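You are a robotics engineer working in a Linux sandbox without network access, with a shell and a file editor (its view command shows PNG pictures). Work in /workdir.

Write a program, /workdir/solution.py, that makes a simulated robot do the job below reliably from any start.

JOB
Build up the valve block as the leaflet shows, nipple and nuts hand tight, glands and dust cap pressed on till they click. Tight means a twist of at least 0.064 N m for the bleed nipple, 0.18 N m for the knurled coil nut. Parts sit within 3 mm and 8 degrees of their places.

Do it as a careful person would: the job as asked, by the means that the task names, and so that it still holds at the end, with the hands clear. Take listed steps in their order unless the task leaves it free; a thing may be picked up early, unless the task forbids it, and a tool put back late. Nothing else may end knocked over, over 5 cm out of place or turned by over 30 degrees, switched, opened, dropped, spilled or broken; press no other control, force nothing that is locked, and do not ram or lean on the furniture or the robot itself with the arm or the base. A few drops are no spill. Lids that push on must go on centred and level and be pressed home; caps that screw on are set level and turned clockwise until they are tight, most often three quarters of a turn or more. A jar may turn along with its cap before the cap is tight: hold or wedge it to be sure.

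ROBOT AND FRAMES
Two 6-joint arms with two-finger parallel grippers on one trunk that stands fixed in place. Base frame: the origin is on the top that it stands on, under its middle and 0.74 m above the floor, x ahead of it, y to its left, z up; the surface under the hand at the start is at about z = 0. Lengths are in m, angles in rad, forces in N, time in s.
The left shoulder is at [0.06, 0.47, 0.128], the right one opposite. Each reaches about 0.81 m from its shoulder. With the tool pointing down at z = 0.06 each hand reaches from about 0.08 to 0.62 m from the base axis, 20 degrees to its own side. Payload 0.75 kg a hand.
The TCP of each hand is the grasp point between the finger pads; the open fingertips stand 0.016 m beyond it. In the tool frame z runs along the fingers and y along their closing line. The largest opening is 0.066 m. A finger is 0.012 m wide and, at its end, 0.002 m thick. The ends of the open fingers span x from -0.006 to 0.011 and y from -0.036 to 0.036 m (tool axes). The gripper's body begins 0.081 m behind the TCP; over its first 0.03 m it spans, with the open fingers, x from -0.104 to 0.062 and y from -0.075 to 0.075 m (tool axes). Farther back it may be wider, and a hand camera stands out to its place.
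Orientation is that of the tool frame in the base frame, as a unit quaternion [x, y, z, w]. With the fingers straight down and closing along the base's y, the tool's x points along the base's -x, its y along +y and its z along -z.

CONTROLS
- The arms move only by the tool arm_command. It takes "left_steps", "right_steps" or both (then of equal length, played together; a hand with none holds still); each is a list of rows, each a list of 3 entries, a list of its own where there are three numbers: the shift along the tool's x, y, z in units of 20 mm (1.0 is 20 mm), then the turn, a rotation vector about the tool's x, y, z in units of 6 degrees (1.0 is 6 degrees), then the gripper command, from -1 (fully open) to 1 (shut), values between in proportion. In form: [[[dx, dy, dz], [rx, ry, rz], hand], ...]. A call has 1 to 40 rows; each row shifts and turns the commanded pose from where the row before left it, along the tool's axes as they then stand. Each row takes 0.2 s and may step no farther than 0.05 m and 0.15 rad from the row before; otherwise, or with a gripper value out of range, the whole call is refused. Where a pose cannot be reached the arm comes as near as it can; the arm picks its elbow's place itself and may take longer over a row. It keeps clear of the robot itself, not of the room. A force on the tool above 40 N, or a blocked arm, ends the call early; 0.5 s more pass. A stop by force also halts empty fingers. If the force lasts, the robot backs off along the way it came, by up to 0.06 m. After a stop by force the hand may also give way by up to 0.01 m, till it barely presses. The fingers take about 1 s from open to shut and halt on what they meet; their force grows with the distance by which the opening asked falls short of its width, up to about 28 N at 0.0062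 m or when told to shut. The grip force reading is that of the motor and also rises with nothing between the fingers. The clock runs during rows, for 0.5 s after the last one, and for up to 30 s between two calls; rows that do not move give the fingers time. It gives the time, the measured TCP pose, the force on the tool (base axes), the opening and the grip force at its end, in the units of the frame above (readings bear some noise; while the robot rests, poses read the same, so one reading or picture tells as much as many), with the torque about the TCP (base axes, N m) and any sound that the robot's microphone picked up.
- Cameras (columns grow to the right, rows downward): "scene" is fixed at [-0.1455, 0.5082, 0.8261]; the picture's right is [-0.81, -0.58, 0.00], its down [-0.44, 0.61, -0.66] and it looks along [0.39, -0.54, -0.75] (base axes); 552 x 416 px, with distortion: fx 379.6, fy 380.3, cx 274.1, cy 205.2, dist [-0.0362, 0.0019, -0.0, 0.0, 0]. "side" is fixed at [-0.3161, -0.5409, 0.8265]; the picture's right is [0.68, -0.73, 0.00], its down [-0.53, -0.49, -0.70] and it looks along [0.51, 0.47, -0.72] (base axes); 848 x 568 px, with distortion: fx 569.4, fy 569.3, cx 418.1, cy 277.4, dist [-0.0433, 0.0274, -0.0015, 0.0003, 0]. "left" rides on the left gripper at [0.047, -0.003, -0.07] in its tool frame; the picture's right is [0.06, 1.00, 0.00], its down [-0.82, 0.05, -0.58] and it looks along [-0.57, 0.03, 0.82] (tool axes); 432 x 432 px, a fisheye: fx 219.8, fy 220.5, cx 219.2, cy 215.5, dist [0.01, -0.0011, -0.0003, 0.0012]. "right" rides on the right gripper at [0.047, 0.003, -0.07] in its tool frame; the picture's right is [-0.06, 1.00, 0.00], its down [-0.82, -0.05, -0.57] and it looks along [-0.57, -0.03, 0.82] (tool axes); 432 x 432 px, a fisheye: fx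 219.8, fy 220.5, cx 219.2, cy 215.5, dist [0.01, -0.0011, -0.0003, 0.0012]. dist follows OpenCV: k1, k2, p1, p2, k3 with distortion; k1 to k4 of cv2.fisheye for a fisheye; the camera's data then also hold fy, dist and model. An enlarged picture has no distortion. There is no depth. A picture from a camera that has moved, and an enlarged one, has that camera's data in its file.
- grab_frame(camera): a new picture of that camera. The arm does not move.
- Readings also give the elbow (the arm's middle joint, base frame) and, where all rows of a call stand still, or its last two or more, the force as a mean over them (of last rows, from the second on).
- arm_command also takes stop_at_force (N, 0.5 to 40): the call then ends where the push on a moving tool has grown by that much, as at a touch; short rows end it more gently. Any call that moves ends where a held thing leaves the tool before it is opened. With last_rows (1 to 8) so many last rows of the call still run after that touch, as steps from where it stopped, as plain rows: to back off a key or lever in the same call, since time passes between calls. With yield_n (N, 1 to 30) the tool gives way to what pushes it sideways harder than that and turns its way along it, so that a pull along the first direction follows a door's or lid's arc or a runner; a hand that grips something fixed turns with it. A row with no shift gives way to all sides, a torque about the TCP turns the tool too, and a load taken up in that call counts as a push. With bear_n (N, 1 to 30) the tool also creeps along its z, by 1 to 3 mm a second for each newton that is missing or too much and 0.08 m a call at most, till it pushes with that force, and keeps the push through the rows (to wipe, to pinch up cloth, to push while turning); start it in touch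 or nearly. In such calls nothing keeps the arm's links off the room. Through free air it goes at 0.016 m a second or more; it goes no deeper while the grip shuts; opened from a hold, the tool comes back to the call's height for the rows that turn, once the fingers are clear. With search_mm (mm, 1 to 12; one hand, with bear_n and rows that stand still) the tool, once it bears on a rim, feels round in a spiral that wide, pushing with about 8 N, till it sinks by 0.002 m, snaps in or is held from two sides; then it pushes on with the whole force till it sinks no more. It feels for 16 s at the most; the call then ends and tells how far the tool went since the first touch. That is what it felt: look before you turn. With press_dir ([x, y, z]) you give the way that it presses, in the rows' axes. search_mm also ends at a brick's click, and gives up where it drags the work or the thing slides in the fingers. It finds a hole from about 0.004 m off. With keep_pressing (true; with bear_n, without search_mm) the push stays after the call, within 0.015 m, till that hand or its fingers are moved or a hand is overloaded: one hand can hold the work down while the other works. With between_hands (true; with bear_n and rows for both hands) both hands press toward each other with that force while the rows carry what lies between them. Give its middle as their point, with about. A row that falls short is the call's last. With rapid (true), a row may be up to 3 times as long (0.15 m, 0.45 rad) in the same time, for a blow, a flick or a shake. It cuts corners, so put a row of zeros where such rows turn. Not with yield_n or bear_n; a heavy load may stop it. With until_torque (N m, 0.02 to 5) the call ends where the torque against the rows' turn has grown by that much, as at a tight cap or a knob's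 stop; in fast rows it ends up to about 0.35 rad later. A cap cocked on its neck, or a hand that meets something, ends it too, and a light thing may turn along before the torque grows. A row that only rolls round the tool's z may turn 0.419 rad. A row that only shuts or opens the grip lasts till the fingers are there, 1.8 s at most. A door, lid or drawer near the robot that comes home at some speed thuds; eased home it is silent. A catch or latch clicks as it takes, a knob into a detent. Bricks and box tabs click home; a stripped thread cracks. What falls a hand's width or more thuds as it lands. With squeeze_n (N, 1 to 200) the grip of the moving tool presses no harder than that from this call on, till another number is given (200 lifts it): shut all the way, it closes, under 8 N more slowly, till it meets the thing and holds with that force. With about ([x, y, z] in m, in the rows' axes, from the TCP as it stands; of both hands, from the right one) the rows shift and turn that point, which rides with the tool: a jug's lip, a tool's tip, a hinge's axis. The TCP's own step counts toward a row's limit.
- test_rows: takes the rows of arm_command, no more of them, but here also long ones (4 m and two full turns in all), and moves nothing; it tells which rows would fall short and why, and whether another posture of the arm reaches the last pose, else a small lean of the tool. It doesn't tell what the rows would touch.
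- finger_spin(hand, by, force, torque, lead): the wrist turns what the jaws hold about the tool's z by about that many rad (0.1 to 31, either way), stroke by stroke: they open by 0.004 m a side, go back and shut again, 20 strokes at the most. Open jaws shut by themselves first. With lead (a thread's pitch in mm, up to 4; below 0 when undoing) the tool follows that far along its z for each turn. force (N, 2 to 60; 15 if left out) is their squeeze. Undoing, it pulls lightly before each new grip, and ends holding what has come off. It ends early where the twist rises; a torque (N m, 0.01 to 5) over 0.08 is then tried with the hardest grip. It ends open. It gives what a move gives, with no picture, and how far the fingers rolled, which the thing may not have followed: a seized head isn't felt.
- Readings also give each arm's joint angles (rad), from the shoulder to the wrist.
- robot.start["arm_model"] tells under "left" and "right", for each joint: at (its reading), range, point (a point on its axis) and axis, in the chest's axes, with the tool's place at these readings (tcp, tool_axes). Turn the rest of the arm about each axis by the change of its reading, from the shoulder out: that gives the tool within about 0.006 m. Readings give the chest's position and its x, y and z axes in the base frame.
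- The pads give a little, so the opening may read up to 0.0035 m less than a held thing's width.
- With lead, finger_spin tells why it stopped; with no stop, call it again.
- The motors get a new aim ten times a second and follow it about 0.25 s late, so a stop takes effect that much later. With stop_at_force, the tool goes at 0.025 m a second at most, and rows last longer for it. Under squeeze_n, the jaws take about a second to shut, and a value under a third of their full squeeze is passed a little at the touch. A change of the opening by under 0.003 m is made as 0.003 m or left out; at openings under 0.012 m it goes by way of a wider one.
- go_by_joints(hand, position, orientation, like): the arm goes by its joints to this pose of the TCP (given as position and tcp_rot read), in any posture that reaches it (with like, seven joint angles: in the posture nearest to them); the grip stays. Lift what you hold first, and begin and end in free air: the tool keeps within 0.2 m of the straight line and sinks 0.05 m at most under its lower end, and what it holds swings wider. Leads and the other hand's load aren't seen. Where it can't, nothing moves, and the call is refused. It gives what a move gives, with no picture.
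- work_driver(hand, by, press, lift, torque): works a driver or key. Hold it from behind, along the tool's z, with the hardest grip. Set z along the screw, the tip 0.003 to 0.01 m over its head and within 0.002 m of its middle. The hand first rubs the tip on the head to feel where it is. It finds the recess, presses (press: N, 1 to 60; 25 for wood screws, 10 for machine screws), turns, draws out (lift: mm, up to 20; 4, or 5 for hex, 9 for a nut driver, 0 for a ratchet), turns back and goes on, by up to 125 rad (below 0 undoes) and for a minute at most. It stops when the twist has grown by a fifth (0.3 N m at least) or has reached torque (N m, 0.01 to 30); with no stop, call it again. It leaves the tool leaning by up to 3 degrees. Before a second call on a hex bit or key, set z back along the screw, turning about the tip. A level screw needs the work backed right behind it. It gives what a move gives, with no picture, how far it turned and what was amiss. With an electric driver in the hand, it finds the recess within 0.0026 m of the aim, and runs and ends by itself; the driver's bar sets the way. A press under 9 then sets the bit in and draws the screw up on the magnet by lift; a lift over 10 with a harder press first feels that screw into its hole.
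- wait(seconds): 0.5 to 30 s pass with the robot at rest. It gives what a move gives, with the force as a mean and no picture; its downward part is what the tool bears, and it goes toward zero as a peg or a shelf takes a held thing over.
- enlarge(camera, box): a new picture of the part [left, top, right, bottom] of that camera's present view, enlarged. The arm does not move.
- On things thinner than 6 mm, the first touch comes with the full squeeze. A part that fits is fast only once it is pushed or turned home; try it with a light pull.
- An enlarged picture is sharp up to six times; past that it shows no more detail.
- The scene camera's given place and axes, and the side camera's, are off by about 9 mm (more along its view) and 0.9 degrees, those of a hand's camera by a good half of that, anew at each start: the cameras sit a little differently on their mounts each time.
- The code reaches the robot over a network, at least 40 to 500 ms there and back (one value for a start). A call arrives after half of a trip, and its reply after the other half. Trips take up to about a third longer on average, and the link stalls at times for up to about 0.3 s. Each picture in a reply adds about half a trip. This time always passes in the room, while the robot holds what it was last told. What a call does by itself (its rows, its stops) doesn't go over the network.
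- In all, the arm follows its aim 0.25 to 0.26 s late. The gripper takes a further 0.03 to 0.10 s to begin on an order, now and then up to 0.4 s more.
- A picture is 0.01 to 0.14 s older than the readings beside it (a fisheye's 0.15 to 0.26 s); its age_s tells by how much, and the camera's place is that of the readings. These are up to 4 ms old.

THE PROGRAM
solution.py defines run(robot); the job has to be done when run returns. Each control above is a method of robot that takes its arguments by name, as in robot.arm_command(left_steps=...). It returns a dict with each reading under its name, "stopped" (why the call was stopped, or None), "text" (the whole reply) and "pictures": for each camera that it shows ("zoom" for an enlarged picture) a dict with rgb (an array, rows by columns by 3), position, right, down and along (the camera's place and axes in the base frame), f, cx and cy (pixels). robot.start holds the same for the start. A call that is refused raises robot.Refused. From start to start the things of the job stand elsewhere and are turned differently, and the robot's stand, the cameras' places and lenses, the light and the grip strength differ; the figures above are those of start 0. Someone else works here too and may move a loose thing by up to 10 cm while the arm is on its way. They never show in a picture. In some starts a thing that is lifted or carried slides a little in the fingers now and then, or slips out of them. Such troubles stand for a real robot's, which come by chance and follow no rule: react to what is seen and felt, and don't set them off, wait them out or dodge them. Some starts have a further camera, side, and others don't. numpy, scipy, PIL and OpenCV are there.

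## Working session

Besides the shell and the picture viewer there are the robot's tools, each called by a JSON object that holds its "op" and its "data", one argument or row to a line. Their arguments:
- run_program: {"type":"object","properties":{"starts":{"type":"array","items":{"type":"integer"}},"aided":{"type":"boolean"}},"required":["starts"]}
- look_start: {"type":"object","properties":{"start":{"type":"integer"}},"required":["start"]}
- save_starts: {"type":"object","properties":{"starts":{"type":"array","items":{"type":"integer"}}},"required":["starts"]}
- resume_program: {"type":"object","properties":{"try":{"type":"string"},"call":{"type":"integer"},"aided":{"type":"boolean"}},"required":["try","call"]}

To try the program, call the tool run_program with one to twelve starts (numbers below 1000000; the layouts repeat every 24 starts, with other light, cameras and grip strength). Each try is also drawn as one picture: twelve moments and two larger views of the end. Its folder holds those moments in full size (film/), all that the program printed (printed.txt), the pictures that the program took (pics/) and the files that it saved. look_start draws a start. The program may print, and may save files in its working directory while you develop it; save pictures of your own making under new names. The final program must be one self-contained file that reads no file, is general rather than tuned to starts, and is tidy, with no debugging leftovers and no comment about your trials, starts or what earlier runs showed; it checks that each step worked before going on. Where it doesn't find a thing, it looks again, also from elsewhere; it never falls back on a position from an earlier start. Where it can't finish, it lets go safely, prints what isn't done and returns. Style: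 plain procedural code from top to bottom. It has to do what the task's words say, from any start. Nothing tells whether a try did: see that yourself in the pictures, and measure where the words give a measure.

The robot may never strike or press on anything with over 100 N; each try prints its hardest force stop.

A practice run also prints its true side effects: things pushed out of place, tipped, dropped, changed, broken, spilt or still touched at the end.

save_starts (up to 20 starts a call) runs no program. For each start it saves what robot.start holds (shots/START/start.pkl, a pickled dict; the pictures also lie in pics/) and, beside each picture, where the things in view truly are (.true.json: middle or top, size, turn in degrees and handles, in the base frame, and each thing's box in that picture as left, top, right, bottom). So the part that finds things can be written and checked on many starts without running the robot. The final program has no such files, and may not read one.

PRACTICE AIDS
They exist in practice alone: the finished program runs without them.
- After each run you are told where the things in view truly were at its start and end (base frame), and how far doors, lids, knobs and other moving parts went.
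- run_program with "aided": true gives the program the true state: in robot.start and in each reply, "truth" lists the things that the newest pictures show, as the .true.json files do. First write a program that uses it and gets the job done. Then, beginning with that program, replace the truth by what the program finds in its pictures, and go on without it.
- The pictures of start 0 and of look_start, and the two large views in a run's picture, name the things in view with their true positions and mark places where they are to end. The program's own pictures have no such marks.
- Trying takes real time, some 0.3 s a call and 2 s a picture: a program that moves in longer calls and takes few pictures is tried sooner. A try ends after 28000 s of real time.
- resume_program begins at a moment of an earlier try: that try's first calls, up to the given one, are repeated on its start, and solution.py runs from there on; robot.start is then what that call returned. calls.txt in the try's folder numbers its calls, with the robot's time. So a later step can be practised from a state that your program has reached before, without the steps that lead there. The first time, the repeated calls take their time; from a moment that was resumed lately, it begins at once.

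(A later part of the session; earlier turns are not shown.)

```bash
cd /workdir; ls; ls dev runs; wc -l dev/*.py
```

```text
dev
pics
runs
shots
solution.py
start0
t1.py
t10.py
t11.py
t12.py
t13.py
t14.py
t15.py
t2.py
t3.py
t4.py
t5.py
t6.py
t7.py
t8.py
t9.py
v
dev:
base0.py
base1.py
blk1.py
cal1.py
mont.py
vis1.py

runs:
001_start0
004_start3
005_start0
006_start0
006_start6
007_start0
007_start2
007_start4
007_start6
   29 dev/base0.py
   67 dev/base1.py
   10 dev/blk1.py
   72 dev/cal1.py
   12 dev/mont.py
   87 dev/vis1.py
  277 total
```

```bash
cd /workdir/dev; cat base1.py vis1.py blk1.py cal1.py
```

```text
import numpy as np, time, pickle, cv2
from scipy.spatial.transform import Rotation as Rot
LOG=[]
J=[0,1,3,4,5,6]
ARM={}
def rot(v): return cv2.Rodrigues(np.asarray(v,float))[0]
def rotvec(R): return Rot.from_matrix(R).as_rotvec()
def frame(R,p):
    T=np.eye(4); T[:3,:3]=R; T[:3,3]=p; return T
def inv(T): return frame(T[:3,:3].T,-T[:3,:3].T@T[:3,3])
def down(p,yaw): return frame(rot([0,0,yaw])@np.diag([-1.,1,-1]),p)
def read(r,h): return frame(Rot.from_quat(r[h+'_tcp_rot']).as_matrix(),r[h+'_position'])
def setup(start):
    for h in ('left','right'):
        m=start['arm_model'][h]; o=np.array(start['chest position'])
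        ax=np.array(m['axis'])[J]; ax/=np.linalg.norm(ax,axis=1)[:,None]
        u,_,vt=np.linalg.svd(np.array(m['tool_axes']).T)
        a=dict(q0=np.array(m['at'])[J],axis=ax,point=np.array(m['point'])[J]+o,T0=frame(u@vt,np.array(m['tcp'])+o))
        a['q']=a['q0'].copy(); a['qc']=a['q0'].copy(); a['grip']=-1.; ARM[h]=a
def fk(h,q):
    a=ARM[h]; T=np.eye(4); ax=[];pt=[]
    for i in range(6):
        ax.append(T[:3,:3]@a['axis'][i]); pt.append(T[:3,:3]@a['point'][i]+T[:3,3])
        R=rot(a['axis'][i]*(q[i]-a['q0'][i])); T=T@frame(R,a['point'][i]-R@a['point'][i])
    T=T@a['T0']; ax=np.array(ax); pt=np.array(pt)
    return T,np.vstack([np.cross(ax,T[:3,3]-pt).T,ax.T])
def ik(h,T,q):
    q=np.array(q,float)
    for _ in range(40):
        F,Jc=fk(h,q); e=np.r_[T[:3,3]-F[:3,3],rotvec(T[:3,:3]@F[:3,:3].T)]
        d=np.linalg.solve(Jc.T@Jc+1e-7*np.eye(6),Jc.T@e); q+=d*min(1,0.4/max(np.abs(d).max(),1e-9))
        if np.abs(d).max()<1e-6: break
    return q
def yaw_of(h,q): return (q[0]-q[5])*(-1 if h=='left' else 1)
def rows_through(h,qs,grip):
    a=ARM[h]; T=fk(h,a['qc'])[0]; rows=[]
    for q in qs:
        N=fk(h,q)[0]; D=inv(T)@N; T=N
        rows.append([(D[:3,3]/0.02).tolist(),(rotvec(D[:3,:3])/np.radians(6)).tolist(),float(grip)])
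    return rows
def play(robot,h,qs,grip=None,tag='',**k):
    a=ARM[h]
    if grip is not None: a['grip']=grip
    for i in range(0,len(qs),40):
        part=qs[i:i+40]
        r=robot.arm_command(**{h+'_steps':rows_through(h,part,a['grip'])},**k)
        a['qc']=np.array(part[-1]); a['q']=ik(h,read(r,h),np.array(r[h+'_joint angles'])[J]); a['r']=r
        LOG.append(dict(kind='move',h=h,tag=tag,qs=np.array(part),q=a['q'].copy(),r={x:y for x,y in r.items() if x!='pictures'},k=k))
        if r['stopped']: print('STOP',tag,r['stopped']); break
    return r
def line(h,p,yaw,step=0.04,turn=0.14,q=None):
    q=ARM[h]['qc'] if q is None else q
    T=fk(h,q)[0]; y0=yaw_of(h,q); p0=T[:3,3]; p=np.array(p,float)
    lean=rotvec(T[:3,:3]@down(p0,y0)[:3,:3].T)
    n=max(1,int(np.ceil(max(np.linalg.norm(p-p0)/step,(abs(yaw-y0)+np.linalg.norm(lean))/turn))))
    qs=[]
    for s in np.arange(1,n+1)/n:
        N=down(p0+(p-p0)*s,y0+(yaw-y0)*s); N[:3,:3]=rot(lean*(1-s))@N[:3,:3]
        q=ik(h,N,q); qs.append(q)
    return qs
def snap(robot,h,box=None,tag=''):
    r=robot.grab_frame(camera=h) if box is None else robot.enlarge(camera=h,box=[int(b) for b in box])
    p=list(r['pictures'].values())[0]
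    LOG.append(dict(kind='pic',h=h,tag=tag,pic=p,q=ARM[h]['q'].copy(),qc=ARM[h]['qc'].copy(),r={x:y for x,y in ARM[h].get('r',{}).items() if x!='pictures'},box=box))
    return p
def dump(robot):
    pickle.dump(dict(log=LOG,start=robot.start),open('log.pkl','wb'))
def cam_pose(pic):
    u,_,vt=np.linalg.svd(np.array([pic['right'],pic['down'],pic['along']]).T)
    return frame(u@vt,pic['position'])
def project(pic,P):
    if pic.get('model')=='fisheye':
        r=np.hypot(P[:,0],P[:,1])+1e-12; t=np.arctan2(r,P[:,2]); k=pic['dist']
        s=t*(1+t*t*(k[0]+t*t*(k[1]+t*t*(k[2]+t*t*k[3]))))/r
        return np.c_[pic['f']*s*P[:,0]+pic['cx'],pic['fy']*s*P[:,1]+pic['cy']]
    return pic['f']*P[:,:2]/np.maximum(P[:,2:],1e-4)+[pic['cx'],pic['cy']]
def rays(pic,uv):
    uv=np.atleast_2d(np.asarray(uv,float))
    x=(uv[:,0]-pic['cx'])/pic['f']; y=(uv[:,1]-pic['cy'])/pic.get('fy',pic['f'])
    if pic.get('model')=='fisheye':
        d=np.hypot(x,y)+1e-12; t=d.copy(); k=pic['dist']
        for _ in range(5): t=d/(1+t*t*(k[0]+t*t*(k[1]+t*t*(k[2]+t*t*k[3]))))
        return np.c_[np.sin(t)*x/d,np.sin(t)*y/d,np.cos(t)]
    v=np.c_[x,y,np.ones_like(x)]; return v/np.linalg.norm(v,axis=1)[:,None]
def apply(T,P): return np.asarray(P)@T[:3,:3].T+T[:3,3]
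def circle(x,y,z,r,n=40):
    a=np.arange(n)*2*np.pi/n
    return np.c_[x+r*np.cos(a),y+r*np.sin(a),np.full(n,z)],np.c_[-np.sin(a),np.cos(a),0*a]
def segment(a,b,n=12):
    a=np.array(a,float);b=np.array(b,float); s=(np.arange(n)+.5)/n
    return a+s[:,None]*(b-a),np.tile((b-a)/np.linalg.norm(b-a),(n,1))
def flanks(x,y,z0,z1,r,eye,n=8):
    d=eye[:2]-[x,y]; L=np.linalg.norm(d); a=np.arctan2(d[1],d[0]); b=np.arccos(min(r/L,1))
    o=[segment([x+r*np.cos(t),y+r*np.sin(t),z0],[x+r*np.cos(t),y+r*np.sin(t),z1],n) for t in (a+b,a-b)]
    return np.vstack([o[0][0],o[1][0]]),np.vstack([o[0][1],-o[1][1]])
def hidden(P,eye,solids,margin=0.0):
    hid=np.zeros(len(P),bool); d=eye-P
    for x,y,z0,z1,r in solids:
        t0=np.clip((z0-P[:,2])/d[:,2],0,1); t1=np.clip((z1-P[:,2])/d[:,2],0,1)
        o=P[:,:2]-[x,y]; t=np.clip(-(o*d[:,:2]).sum(1)/((d[:,:2]**2).sum(1)+1e-12),t0,t1)
        hid|=(t1>t0+1e-4)&(np.linalg.norm(o+t[:,None]*d[:,:2],axis=1)<r+margin)
    return hid
def smooth(pic):
    if 'soft' not in pic: pic['soft']=cv2.GaussianBlur(np.sqrt(pic['rgb'].astype(np.float32))*16,(0,0),0.9)
    return pic['soft']
def profiles(pic,uv,n,reach):
    s=np.arange(-reach-1,reach+1.01,0.5); t=np.c_[-n[:,1],n[:,0]]; acc=0
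    for k in (-1.5,0,1.5):
        g=(uv[:,None]+k*t[:,None]+s[None,:,None]*n[:,None]).astype(np.float32)
        acc=acc+cv2.remap(smooth(pic),g[...,0],g[...,1],cv2.INTER_LINEAR,borderMode=cv2.BORDER_REPLICATE)/3
    return s[1:-1],acc[:,2:]-acc[:,:-2]
def normals(pic,T,P,D):
    uv=project(pic,apply(T,P)); t=project(pic,apply(T,P+1e-4*D))-uv
    t/=np.linalg.norm(t,axis=1)[:,None]+1e-12
    return uv,np.c_[-t[:,1],t[:,0]]
def find_edges(pic,uv,n,reach,least=4.):
    s,g=profiles(pic,uv,n,reach); m=np.sqrt((g*g).mean(2))
    peak=np.zeros_like(m); peak[:,1:-1]=np.where((m[:,1:-1]>=m[:,:-2])&(m[:,1:-1]>m[:,2:]),m[:,1:-1],0)
    sc=np.minimum(peak,25)**0.7*np.exp(-0.5*(s/(0.6*reach))**2); i=np.clip(sc.argmax(1),1,len(s)-2); k=np.arange(len(uv))
    a,b,c=m[k,i-1],m[k,i],m[k,i+1]
    return s[i]+0.25*np.clip((a-c)/np.minimum(a-2*b+c,-1e-6),-1,1),peak[k,i]>least
def inside(pic,uv,m=3):
    H,W=pic['rgb'].shape[:2]
    return (uv[:,0]>m)&(uv[:,0]<W-1-m)&(uv[:,1]>m)&(uv[:,1]<H-1-m)
def nudge(T,x): return T@frame(rot(x[3:]),x[:3])
def slide(pic,T,P,D,reach):
    uv,n=normals(pic,T,P,D); ok=inside(pic,uv); uv,n=uv[ok],n[ok]
    im=smooth(pic); gx=cv2.Sobel(im,cv2.CV_32F,1,0,ksize=3)/8; gy=cv2.Sobel(im,cv2.CV_32F,0,1,ksize=3)/8
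    sc=np.zeros((2*reach+1,2*reach+1),np.float32); b=np.round(np.arctan2(n[:,1],n[:,0])/np.pi*12).astype(int)%12
    for k in set(b):
        a=k*np.pi/12; along=np.linalg.norm(gx*np.cos(a)+gy*np.sin(a),axis=2); across=np.linalg.norm(gy*np.cos(a)-gx*np.sin(a),axis=2)
        m=cv2.GaussianBlur(cv2.dilate(np.clip((along-2*across)/10,0,1).astype(np.float32),np.ones((5,5))),(0,0),1.5); m=np.pad(m,reach)
        for u,v in np.round(uv[b==k]).astype(int): sc+=m[v:v+2*reach+1,u:u+2*reach+1]
    v,u=np.unravel_index(sc.argmax(),sc.shape); c=uv.mean(0)
    a,b=rays(pic,[c,c+[u-reach,v-reach]])
    return frame(rot(np.cross(a,b)),[0,0,0])@T,sc.max()/len(uv)
def fit(pic,T,model,reaches=(8,6,4,3,2,2),sig=(0.02,0.02,0.02,0.1,0.1,0.1)):
    T0=T.copy()
    for reach in reaches:
        P,D=model(inv(T)[:3,3]); uv,n=normals(pic,T,P,D); ok=inside(pic,uv); P,uv,n=P[ok],uv[ok],n[ok]
        d,ok=find_edges(pic,uv,n,reach); total=len(P); P,n,m=P[ok],n[ok],(uv+d[:,None]*n)[ok]
        for it in range(4):
            res=lambda x:((project(pic,apply(nudge(T,x),P))-m)*n).sum(1)
            e=res(np.zeros(6)); Jc=np.array([(res(np.eye(6)[k]*1e-5)-e)/1e-5 for k in range(6)]).T
            w=1/(1+(e/max(0.35,reach*0.35/(1+it*.5)))**2)**2
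            E=inv(T0)@T; x0=np.r_[E[:3,3],rotvec(E[:3,:3])]; W=np.diag(1/np.array(sig)**2)
            H=Jc.T@(Jc*w[:,None])+W; T=nudge(T,-np.linalg.solve(H,Jc.T@(w*e)+W@x0))
    return T,dict(good=(np.abs(e)<0.8).sum()/total,rms=np.sqrt((w*e*e).sum()/w.sum()),H=H,P=P,m=m,n=n,e=e)
def draw(pic,T,model,k=1):
    im=cv2.resize(np.ascontiguousarray(pic['rgb'][:,:,::-1]),None,fx=k,fy=k,interpolation=cv2.INTER_CUBIC)
    P,D=model(inv(T)[:3,3])
    for u,v in (project(pic,apply(T,P))+.5)*k-.5:
        if abs(u)<5000 and abs(v)<5000: cv2.circle(im,(int(u*16),int(v*16)),12,(255,0,255),-1,cv2.LINE_AA,4)
    return im
H=0.05
def block_model(eye):
    c=[(-.086,-.05,H),(.086,-.05,H),(.086,.05,H),(-.086,.05,H)]
    E=[segment(c[i],c[(i+1)%4],[40,24][i%2]) for i in range(4)]
    E+=[circle(-.056,-.025,H,.0155),circle(-.002,-.025,H,.0155),circle(.056,-.025,H,.0056,20)]
    for x in (-.058,0,.058):
        E+=[circle(x,.025,H+.0518,.0055,24),flanks(x,.025,H+.005,H+.049,.008,eye)]
    P,D=np.vstack([e[0] for e in E]),np.vstack([e[1] for e in E])
    v=~hidden(P,eye,[(x,.025,H,H+.0513,.0077) for x in (-.058,0,.058)])
    return P[v],D[v]
OBS=[]; CAL=dict(x=np.zeros(27))
def true_tool(h,q,x=None):
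    x=CAL['x'] if x is None else x; o=3+12*(h=='right')
    return fk(h,q+x[o:o+6])[0]
def true_cam(h,q,x=None):
    x=CAL['x'] if x is None else x; o=3+12*(h=='right')
    return true_tool(h,q,x)@nudge(ARM[h]['M'],x[o+6:o+12])
def block_pose(x=None):
    x=CAL['x'] if x is None else x
    return frame(rot([0,0,x[2]]),[x[0],x[1],0])
def pic_q(h,pic): return ik(h,cam_pose(pic)@inv(ARM[h]['M']),ARM[h]['q'])
def calibrate():
    sig=np.r_[1,1,10,([.03,.01,.01,.06,.03,.04]+[.006]*3+[.008]*3)*2]; c=frame(np.eye(3),[0,0,.06])
    def res(x):
        o=[x/sig]
        for h,q,T in OBS:
            E=inv(block_pose(x)@c)@true_cam(h,q,x)@T@c; o.append(np.r_[E[:3,3]/.0003,rotvec(E[:3,:3])/.0025])
        return np.concatenate(o)
    x=CAL['x']
    for _ in range(3):
        e=res(x); Jc=np.array([(res(x+d)-e)/1e-6 for d in np.eye(27)*1e-6]).T; x=x-np.linalg.lstsq(Jc,e,rcond=None)[0]
    CAL['x']=x
    return res(x)[27:].std()
def top_view(pic,C,z,x0,y0,nx,ny,res):
    X,Y=np.meshgrid(x0+np.arange(nx)*res,y0+np.arange(ny)*res)
    P=apply(inv(C),np.c_[X.ravel(),Y.ravel(),np.full(X.size,z)]); uv=project(pic,P).astype(np.float32)
    return cv2.remap(pic['rgb'],uv[:,0].reshape(ny,nx),uv[:,1].reshape(ny,nx),cv2.INTER_LINEAR)
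def find_block(pic,C):
    res=.002; x0,y0=-.05,-.25; im=top_view(pic,C,H,x0,y0,250,250,res)
    im=cv2.GaussianBlur(np.sqrt(im.astype(np.float32))*16,(0,0),.8)
    gx=cv2.Sobel(im,cv2.CV_32F,1,0)/8; gy=cv2.Sobel(im,cv2.CV_32F,0,1)/8; maps=[]
    for a in np.arange(12)*np.pi/12:
        m=np.clip((np.linalg.norm(gx*np.cos(a)+gy*np.sin(a),axis=2)-2*np.linalg.norm(gy*np.cos(a)-gx*np.sin(a),axis=2))/12,0,1)
        maps.append(np.pad(cv2.GaussianBlur(cv2.dilate(m.astype(np.float32),np.ones((4,4))),(0,0),1),60))
    P,D=block_model(np.array([0,0,1.])); k=P[:,2]<H+.001; P,D=P[k],D[k]; c=[]
    for yaw in np.radians(np.arange(0,360,4)):
        R=rot([0,0,yaw]); sc=0
        for p,d in zip(P@R.T,D@R.T):
            u,v=np.round(p[:2]/res).astype(int)+60
            sc=sc+maps[int(np.round(np.arctan2(d[0],-d[1])/np.pi*12))%12][v:v+250,u:u+250]
        v,u=np.unravel_index(sc.argmax(),sc.shape); c.append((sc.max()/len(P),frame(R,[x0+u*res,y0+v*res,0])))
    c.sort(key=lambda t:-t[0])
    fits=[fit(pic,inv(C)@B,block_model,(12,10,8,6,4,3,2,2),sig=(.1,.1,.1,1,1,1)) for s,B in c[:6]]
    return max(fits,key=lambda t:t[1]['good'])
def to_joints(h,T,q=None):
    o=3+12*(h=='right'); off=CAL['x'][o:o+6]
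    return ik(h,T,(ARM[h]['qc'] if q is None else q)+off)-off
def travel(robot,h,p,yaw,lean=(0,0,0),hold=1,tag=''):
    qs=line(h,p,yaw); T=down(p,yaw); T[:3,:3]=rot(lean)@T[:3,:3]; q1=to_joints(h,T,qs[-1]); d=q1-qs[-1]
    if np.abs(d).max()/len(qs)>.015:
        n=int(np.abs(d).max()/.08)+1; qs=qs+[qs[-1]+d*(i+1)/n for i in range(n)]
    else: qs=[q+d*(i+1)/len(qs) for i,q in enumerate(qs)]
    return play(robot,h,qs+[qs[-1]]*hold,tag=tag)
FISH={}
def aim(robot,h,P,radius,tag=''):
    c=apply(inv(true_cam(h,ARM[h]['q'])),[P]); u,v=project(FISH[h],c)[0]; r=max(36,220*radius/np.linalg.norm(c))
    u=np.clip(u,r,432-r); v=np.clip(v,r,432-r)
    return snap(robot,h,[u-r,v-r,u+r,v+r],tag)
def see_block(robot,h,first=False):
    pic=snap(robot,h,[95,20,345,270],'cal'); q=pic_q(h,pic); C=true_cam(h,q)
    if first: T,f=find_block(pic,C)
    else:
        T=inv(C)@block_pose(); T,sc=slide(pic,T,*block_model(inv(T)[:3,3]),40); T,f=fit(pic,T,block_model,(10,8,6,4,3,2,2),sig=(.1,.1,.1,1,1,1))
    pic.pop('soft',None); LOG[-1]['T']=T; LOG[-1]['good']=f['good']
    if f['good']>.6:
        if not OBS: B=C@T; CAL['x'][:3]=B[0,3],B[1,3],np.arctan2(B[1,0],B[0,0])
        OBS.append((h,q,T)); calibrate()
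    return f['good']
def setup2(start):
    setup(start)
    for h in ARM:
        FISH[h]=start['pictures'][h]; ARM[h]['M']=inv(ARM[h]['T0'])@cam_pose(FISH[h])
```

```bash
cd /workdir; cat solution.py | tail -60; cat t14.py; cat t15.py; cat dev/mont.py
```

```text
def see_block(robot,h,first=False):
    pic=snap(robot,h,[95,20,345,270],'cal'); q=pic_q(h,pic); C=true_cam(h,q)
    if first: T,f=find_block(pic,C)
    else:
        T=inv(C)@block_pose(); T,sc=slide(pic,T,*block_model(inv(T)[:3,3]),40); T,f=fit(pic,T,block_model,(10,8,6,4,3,2,2),sig=(.1,.1,.1,1,1,1))
    pic.pop('soft',None); LOG[-1]['T']=T; LOG[-1]['good']=f['good']
    if f['good']>.6:
        if not OBS: B=C@T; CAL['x'][:3]=B[0,3],B[1,3],np.arctan2(B[1,0],B[0,0])
        OBS.append((h,q,T)); calibrate()
    return f['good']
def setup2(start):
    setup(start)
    for h in ARM:
        FISH[h]=start['pictures'][h]; ARM[h]['M']=inv(ARM[h]['T0'])@cam_pose(FISH[h])
def run(robot):
    setup2(robot.start); rng=np.random.default_rng(0); truth=robot.start['truth']
    mode={2696:'left',3323:'right',3103:'fric',3168:'fric'}.get(int(round(robot.start['left_position'][0]*1e4)),'left')
    try:
      for h,s in (('left',1),('right',-1)):
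        a=ARM[h]; T=down([0.25,0.4*s,0.3],0)
        r=robot.go_by_joints(hand=h,position=T[:3,3].tolist(),orientation=Rot.from_matrix(T[:3,:3]).as_quat().tolist())
        a['qc']=ik(h,T,a['qc']); a['r']=r; print(r['clock'],r[h+'_position'],r[h+'_tcp_rot'],r[h+'_joint angles'],a['qc'].round(3))
      if mode=='fric':
        h='right'; a=ARM[h]; play(robot,h,line(h,[0.19,-0.03,0.16],-0.0)); q0=a['qc'].copy(); band=np.array([3,13,10,3,6,4])/1000
        for k in list(range(0,16))+list(range(16,-16,-1))+list(range(-16,1)):
            play(robot,h,[q0+k*np.array([.6,1.5,1.5,.6,1,.8])/1000],tag='ramp')
        for name,amps,rep in (('A',np.linspace(1.6,.4,12),1),('B',np.linspace(1.3,.6,8),2),('C',np.linspace(2.2,.6,20),1),('D',np.linspace(1.3,.5,18),2)):
          for i in range(7):
            q1=q0+rng.normal(0,1,6)*0.02
            play(robot,h,[q1]*2+[q1+band*f*(-1)**k for k,f in enumerate(amps) for _ in range(rep)]+[q1],tag='dg'+name)
        for n in (1,4,10):
          for i in range(6):
            d=np.array([1,1,1,1,1,1])*(-1)**i; q1=q0+rng.normal(0,1,6)*0.01
            play(robot,h,[q1-d*(band+.012)]*2+[q1+d*(band-.012*(1-(k+1)/n)) for k in range(n)],tag='slide%d'%n); LOG[-1]['q1']=q1
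      else:
        h=mode; s=1 if h=='left' else -1; a=ARM[h]
        travel(robot,h,[0.24,0.03*s,0.22],0); print('first',see_block(robot,h,True))
        for yaw,lean,z in ((1.2,(0,0,0),.17),(2.6,(0,0,0),.18),(1.5,(.4,0,0),.18),(0.2,(-.4,0,0),.18),(-1.2,(0,0,0),.17),(0,(0,.35,0),.18),(0,(0,-.3,0),.2),(0.6,(.3,.2,0),.2),(-.5,(-.3,.2,0),.2)):
            yaw*=-s; p=block_pose()[:3,3]+[0,0,.06]+rot(lean)@(rot([0,0,yaw])@[0.02,0,0]+[0,0,z-.06])
            travel(robot,h,p,yaw,lean,2); print('%.2f'%see_block(robot,h),end=' ')
        print(CAL['x'].round(4))
        travel(robot,h,[0.2,0.12*s,0.25],0); travel(robot,h,[0.17,0.33*s,0.2],0)
        for g in (-1,-.4,.2,.6,.85):
            play(robot,h,[a['qc']]*7,g); w=a['r'][h+'_opening']
            if w>.02: snap(robot,h,[130,120,310,300],'fing')
            else: snap(robot,h,[130,120,310,300],'fing'); snap(robot,h,[184,140,256,212],'fing')
        a['grip']=-1; done=set()
        for t in truth:
            c=np.array(t['centre'])
            if t['name'] in done or c[1]*s<0.15: continue
            done.add(t['name'])
            for yaw,lean,d in ((0,0,.06),(-s*1.2,0,.045),(0,.6,.05)):
                if lean and c[0]<.12: yaw=-s*2.6
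                lv=rot([0,0,yaw])@[0,-lean,0]
                p=c+rot(lv)@[0,0,d+t['size'][2]/2]-rot([0,0,yaw])@[0.01,0,0]; p[2]=max(p[2],.08)
                if lean: travel(robot,h,p+[0,0,.04],yaw)
                travel(robot,h,p,yaw,lv,2); aim(robot,h,c,max(t['size'])*.65,t['name']); LOG[-1]['truth']=t
            travel(robot,h,p+[0,0,.06],0)
    finally:
        pickle.dump(dict(log=LOG,start=robot.start,x=CAL['x'],obs=OBS),open('log.pkl','wb'))
exec(open('dev/base1.py').read())
np.set_printoptions(precision=1,suppress=True,linewidth=200)
def best_q(h,r):
    q=qj=np.array(r[h+'_joint angles'])[J]; T=read(r,h)
    for _ in range(2):
        F,Jc=fk(h,q); e=np.r_[(T[:3,3]-F[:3,3])/.00006,rotvec(T[:3,:3]@F[:3,:3].T)/.0008,(qj-q)/.0004]
        A=np.vstack([Jc[:3]/.00006,Jc[3:]/.0008,np.eye(6)/.0004]); q=q+np.linalg.lstsq(A,e,rcond=None)[0]
    return q
for run in ('007_start2','007_start4'):
    D=pickle.load(open(f'runs/{run}/log.pkl','rb')); setup(D['start']); h='right'
    L=[l for l in D['log'] if l['kind']=='move']
    for l in L: l['q']=best_q(h,l['r'])
    R=[l for l in L if l['tag']=='ramp']; q0=R[0]['qs'][-1]
    if run.endswith('2'):
      for j in (0,1,2,4):
        print('J',j+1,'cmd',' '.join('%.0f'%((l['qs'][-1]-q0)[j]*1000) for l in R[4:56]))
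        print('     q ',' '.join('%.1f'%((l['q']-q0)[j]*1000) for l in R[4:56]))
    E=np.array([l['qs'][-1]-l['q'] for l in R])*1000; print('max',E.max(0),'min',E.min(0))
    Jc=fk(h,q0)[1]
    for tag in ('dgA','dgB','dgC','dgD'):
        E=np.array([l['qs'][-1]-l['q'] for l in L if l['tag']==tag])*1000; print(tag,E.mean(0),E.std(0),'mm',(E@Jc[:3].T).std(0))
    for tag in ('slide1','slide4','slide10'):
        E=np.array([l['q']-l['q1'] for l in L if l['tag']==tag])*1000; print(tag,'up',E[::2].mean(0),E[::2].std(0),'dn',E[1::2].mean(0),E[1::2].std(0))
print(Jc[:3]*1000)
exec(open('t14.py').read().split('for run in')[0]); exec(open('dev/vis1.py').read())
np.set_printoptions(precision=3,suppress=True,linewidth=200)
X=[];
for run in ('007_start0','007_start6'):
    D=pickle.load(open(f'runs/{run}/log.pkl','rb')); setup(D['start']); prev=None
    for l in D['log']:
        if l['kind']=='move':
            h=l['h']; q=best_q(h,l['r']); d=l['qs'][-1]-l['qs'][max(0,len(l['qs'])-5)]
            X.append((q-l['qs'][-1],np.sign(d)*(np.abs(d)>.02),-fk(h,q)[1][2]))
for j in (1,2,4):
    A=np.array([[1,x[2][j],x[1][j]] for x in X if x[1][j]]); b=np.array([x[0][j] for x in X if x[1][j]]); c=np.linalg.lstsq(A,b,rcond=None)[0]; print('J',j+1,len(b),c*1000,(A@c-b).std()*1000,A[:,1].min(),A[:,1].max())
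for run in ('007_start2','007_start4'):
    D=pickle.load(open(f'runs/{run}/log.pkl','rb')); setup(D['start']); h='right'
    L=[l for l in D['log'] if l['kind']=='move' and l['tag']=='ramp']
    E=np.array([l['qs'][-1]-best_q(h,l['r']) for l in L]); W=np.array([np.r_[l['r'][h+'_force'],l['r'][h+'_wrist_torque']] for l in L])
    tau=W@fk(h,L[0]['q'])[1]
    A=np.c_[E,np.ones(len(E))]; c=np.linalg.lstsq(A,tau,rcond=None)[0]; print(c.T.round(1),(A@c-tau).std(0))
    c=np.linalg.lstsq(A,W[:,:3],rcond=None)[0]; print(c.T.round(0))
def cam(f):
    import json; c=json.load(open(f)); return c
import json
def tri(obs):
    A=0;b=0
    for f,uv in obs:
        c=cam(f); C=cam_pose(c); d=C[:3,:3]@rays(c,uv)[0]; M=np.eye(3)-np.outer(d,d); A=A+M; b=b+M@C[:3,3]
    return np.linalg.solve(A,b)
p='runs/001_start0/pics/'
print('leaf TL',tri([(p+'000_side.json',[463,83]),(p+'000_scene.json',[123,128])]),'TR',tri([(p+'000_side.json',[641,168]),(p+'000_scene.json',[247,65])]),'BL',tri([(p+'000_side.json',[411,214]),(p+'000_scene.json',[183,231])]),'BR',tri([(p+'000_side.json',[565,315]),(p+'000_scene.json',[286,157])]))
print('pole joint',tri([(p+'000_side.json',[93,93]),(p+'000_scene.json',[530,96])]),'foot',tri([(p+'000_side.json',[306,328]),(p+'000_scene.json',[349,256])]))
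import sys, cv2, numpy as np
def mont(files, cols, size=None, out='v/a.png'):
    ims=[cv2.imread(f) if isinstance(f,str) else f for f in files]
    if size is None: size=ims[0].shape[1]
    h=int(ims[0].shape[0]*size/ims[0].shape[1])
    ims=[cv2.resize(i,(size,h),interpolation=cv2.INTER_AREA) for i in ims]
    for f,i in zip(files,ims):
        if isinstance(f,str): cv2.putText(i,f.split('/')[-1][:-4],(3,12),0,0.4,(0,255,255),1)
    while len(ims)%cols: ims.append(np.zeros_like(ims[0]))
    cv2.imwrite(out,np.vstack([np.hstack(ims[i:i+cols]) for i in range(0,len(ims),cols)]))
if __name__=='__main__':
    mont(sys.argv[3:],int(sys.argv[1]),int(sys.argv[2]))
```

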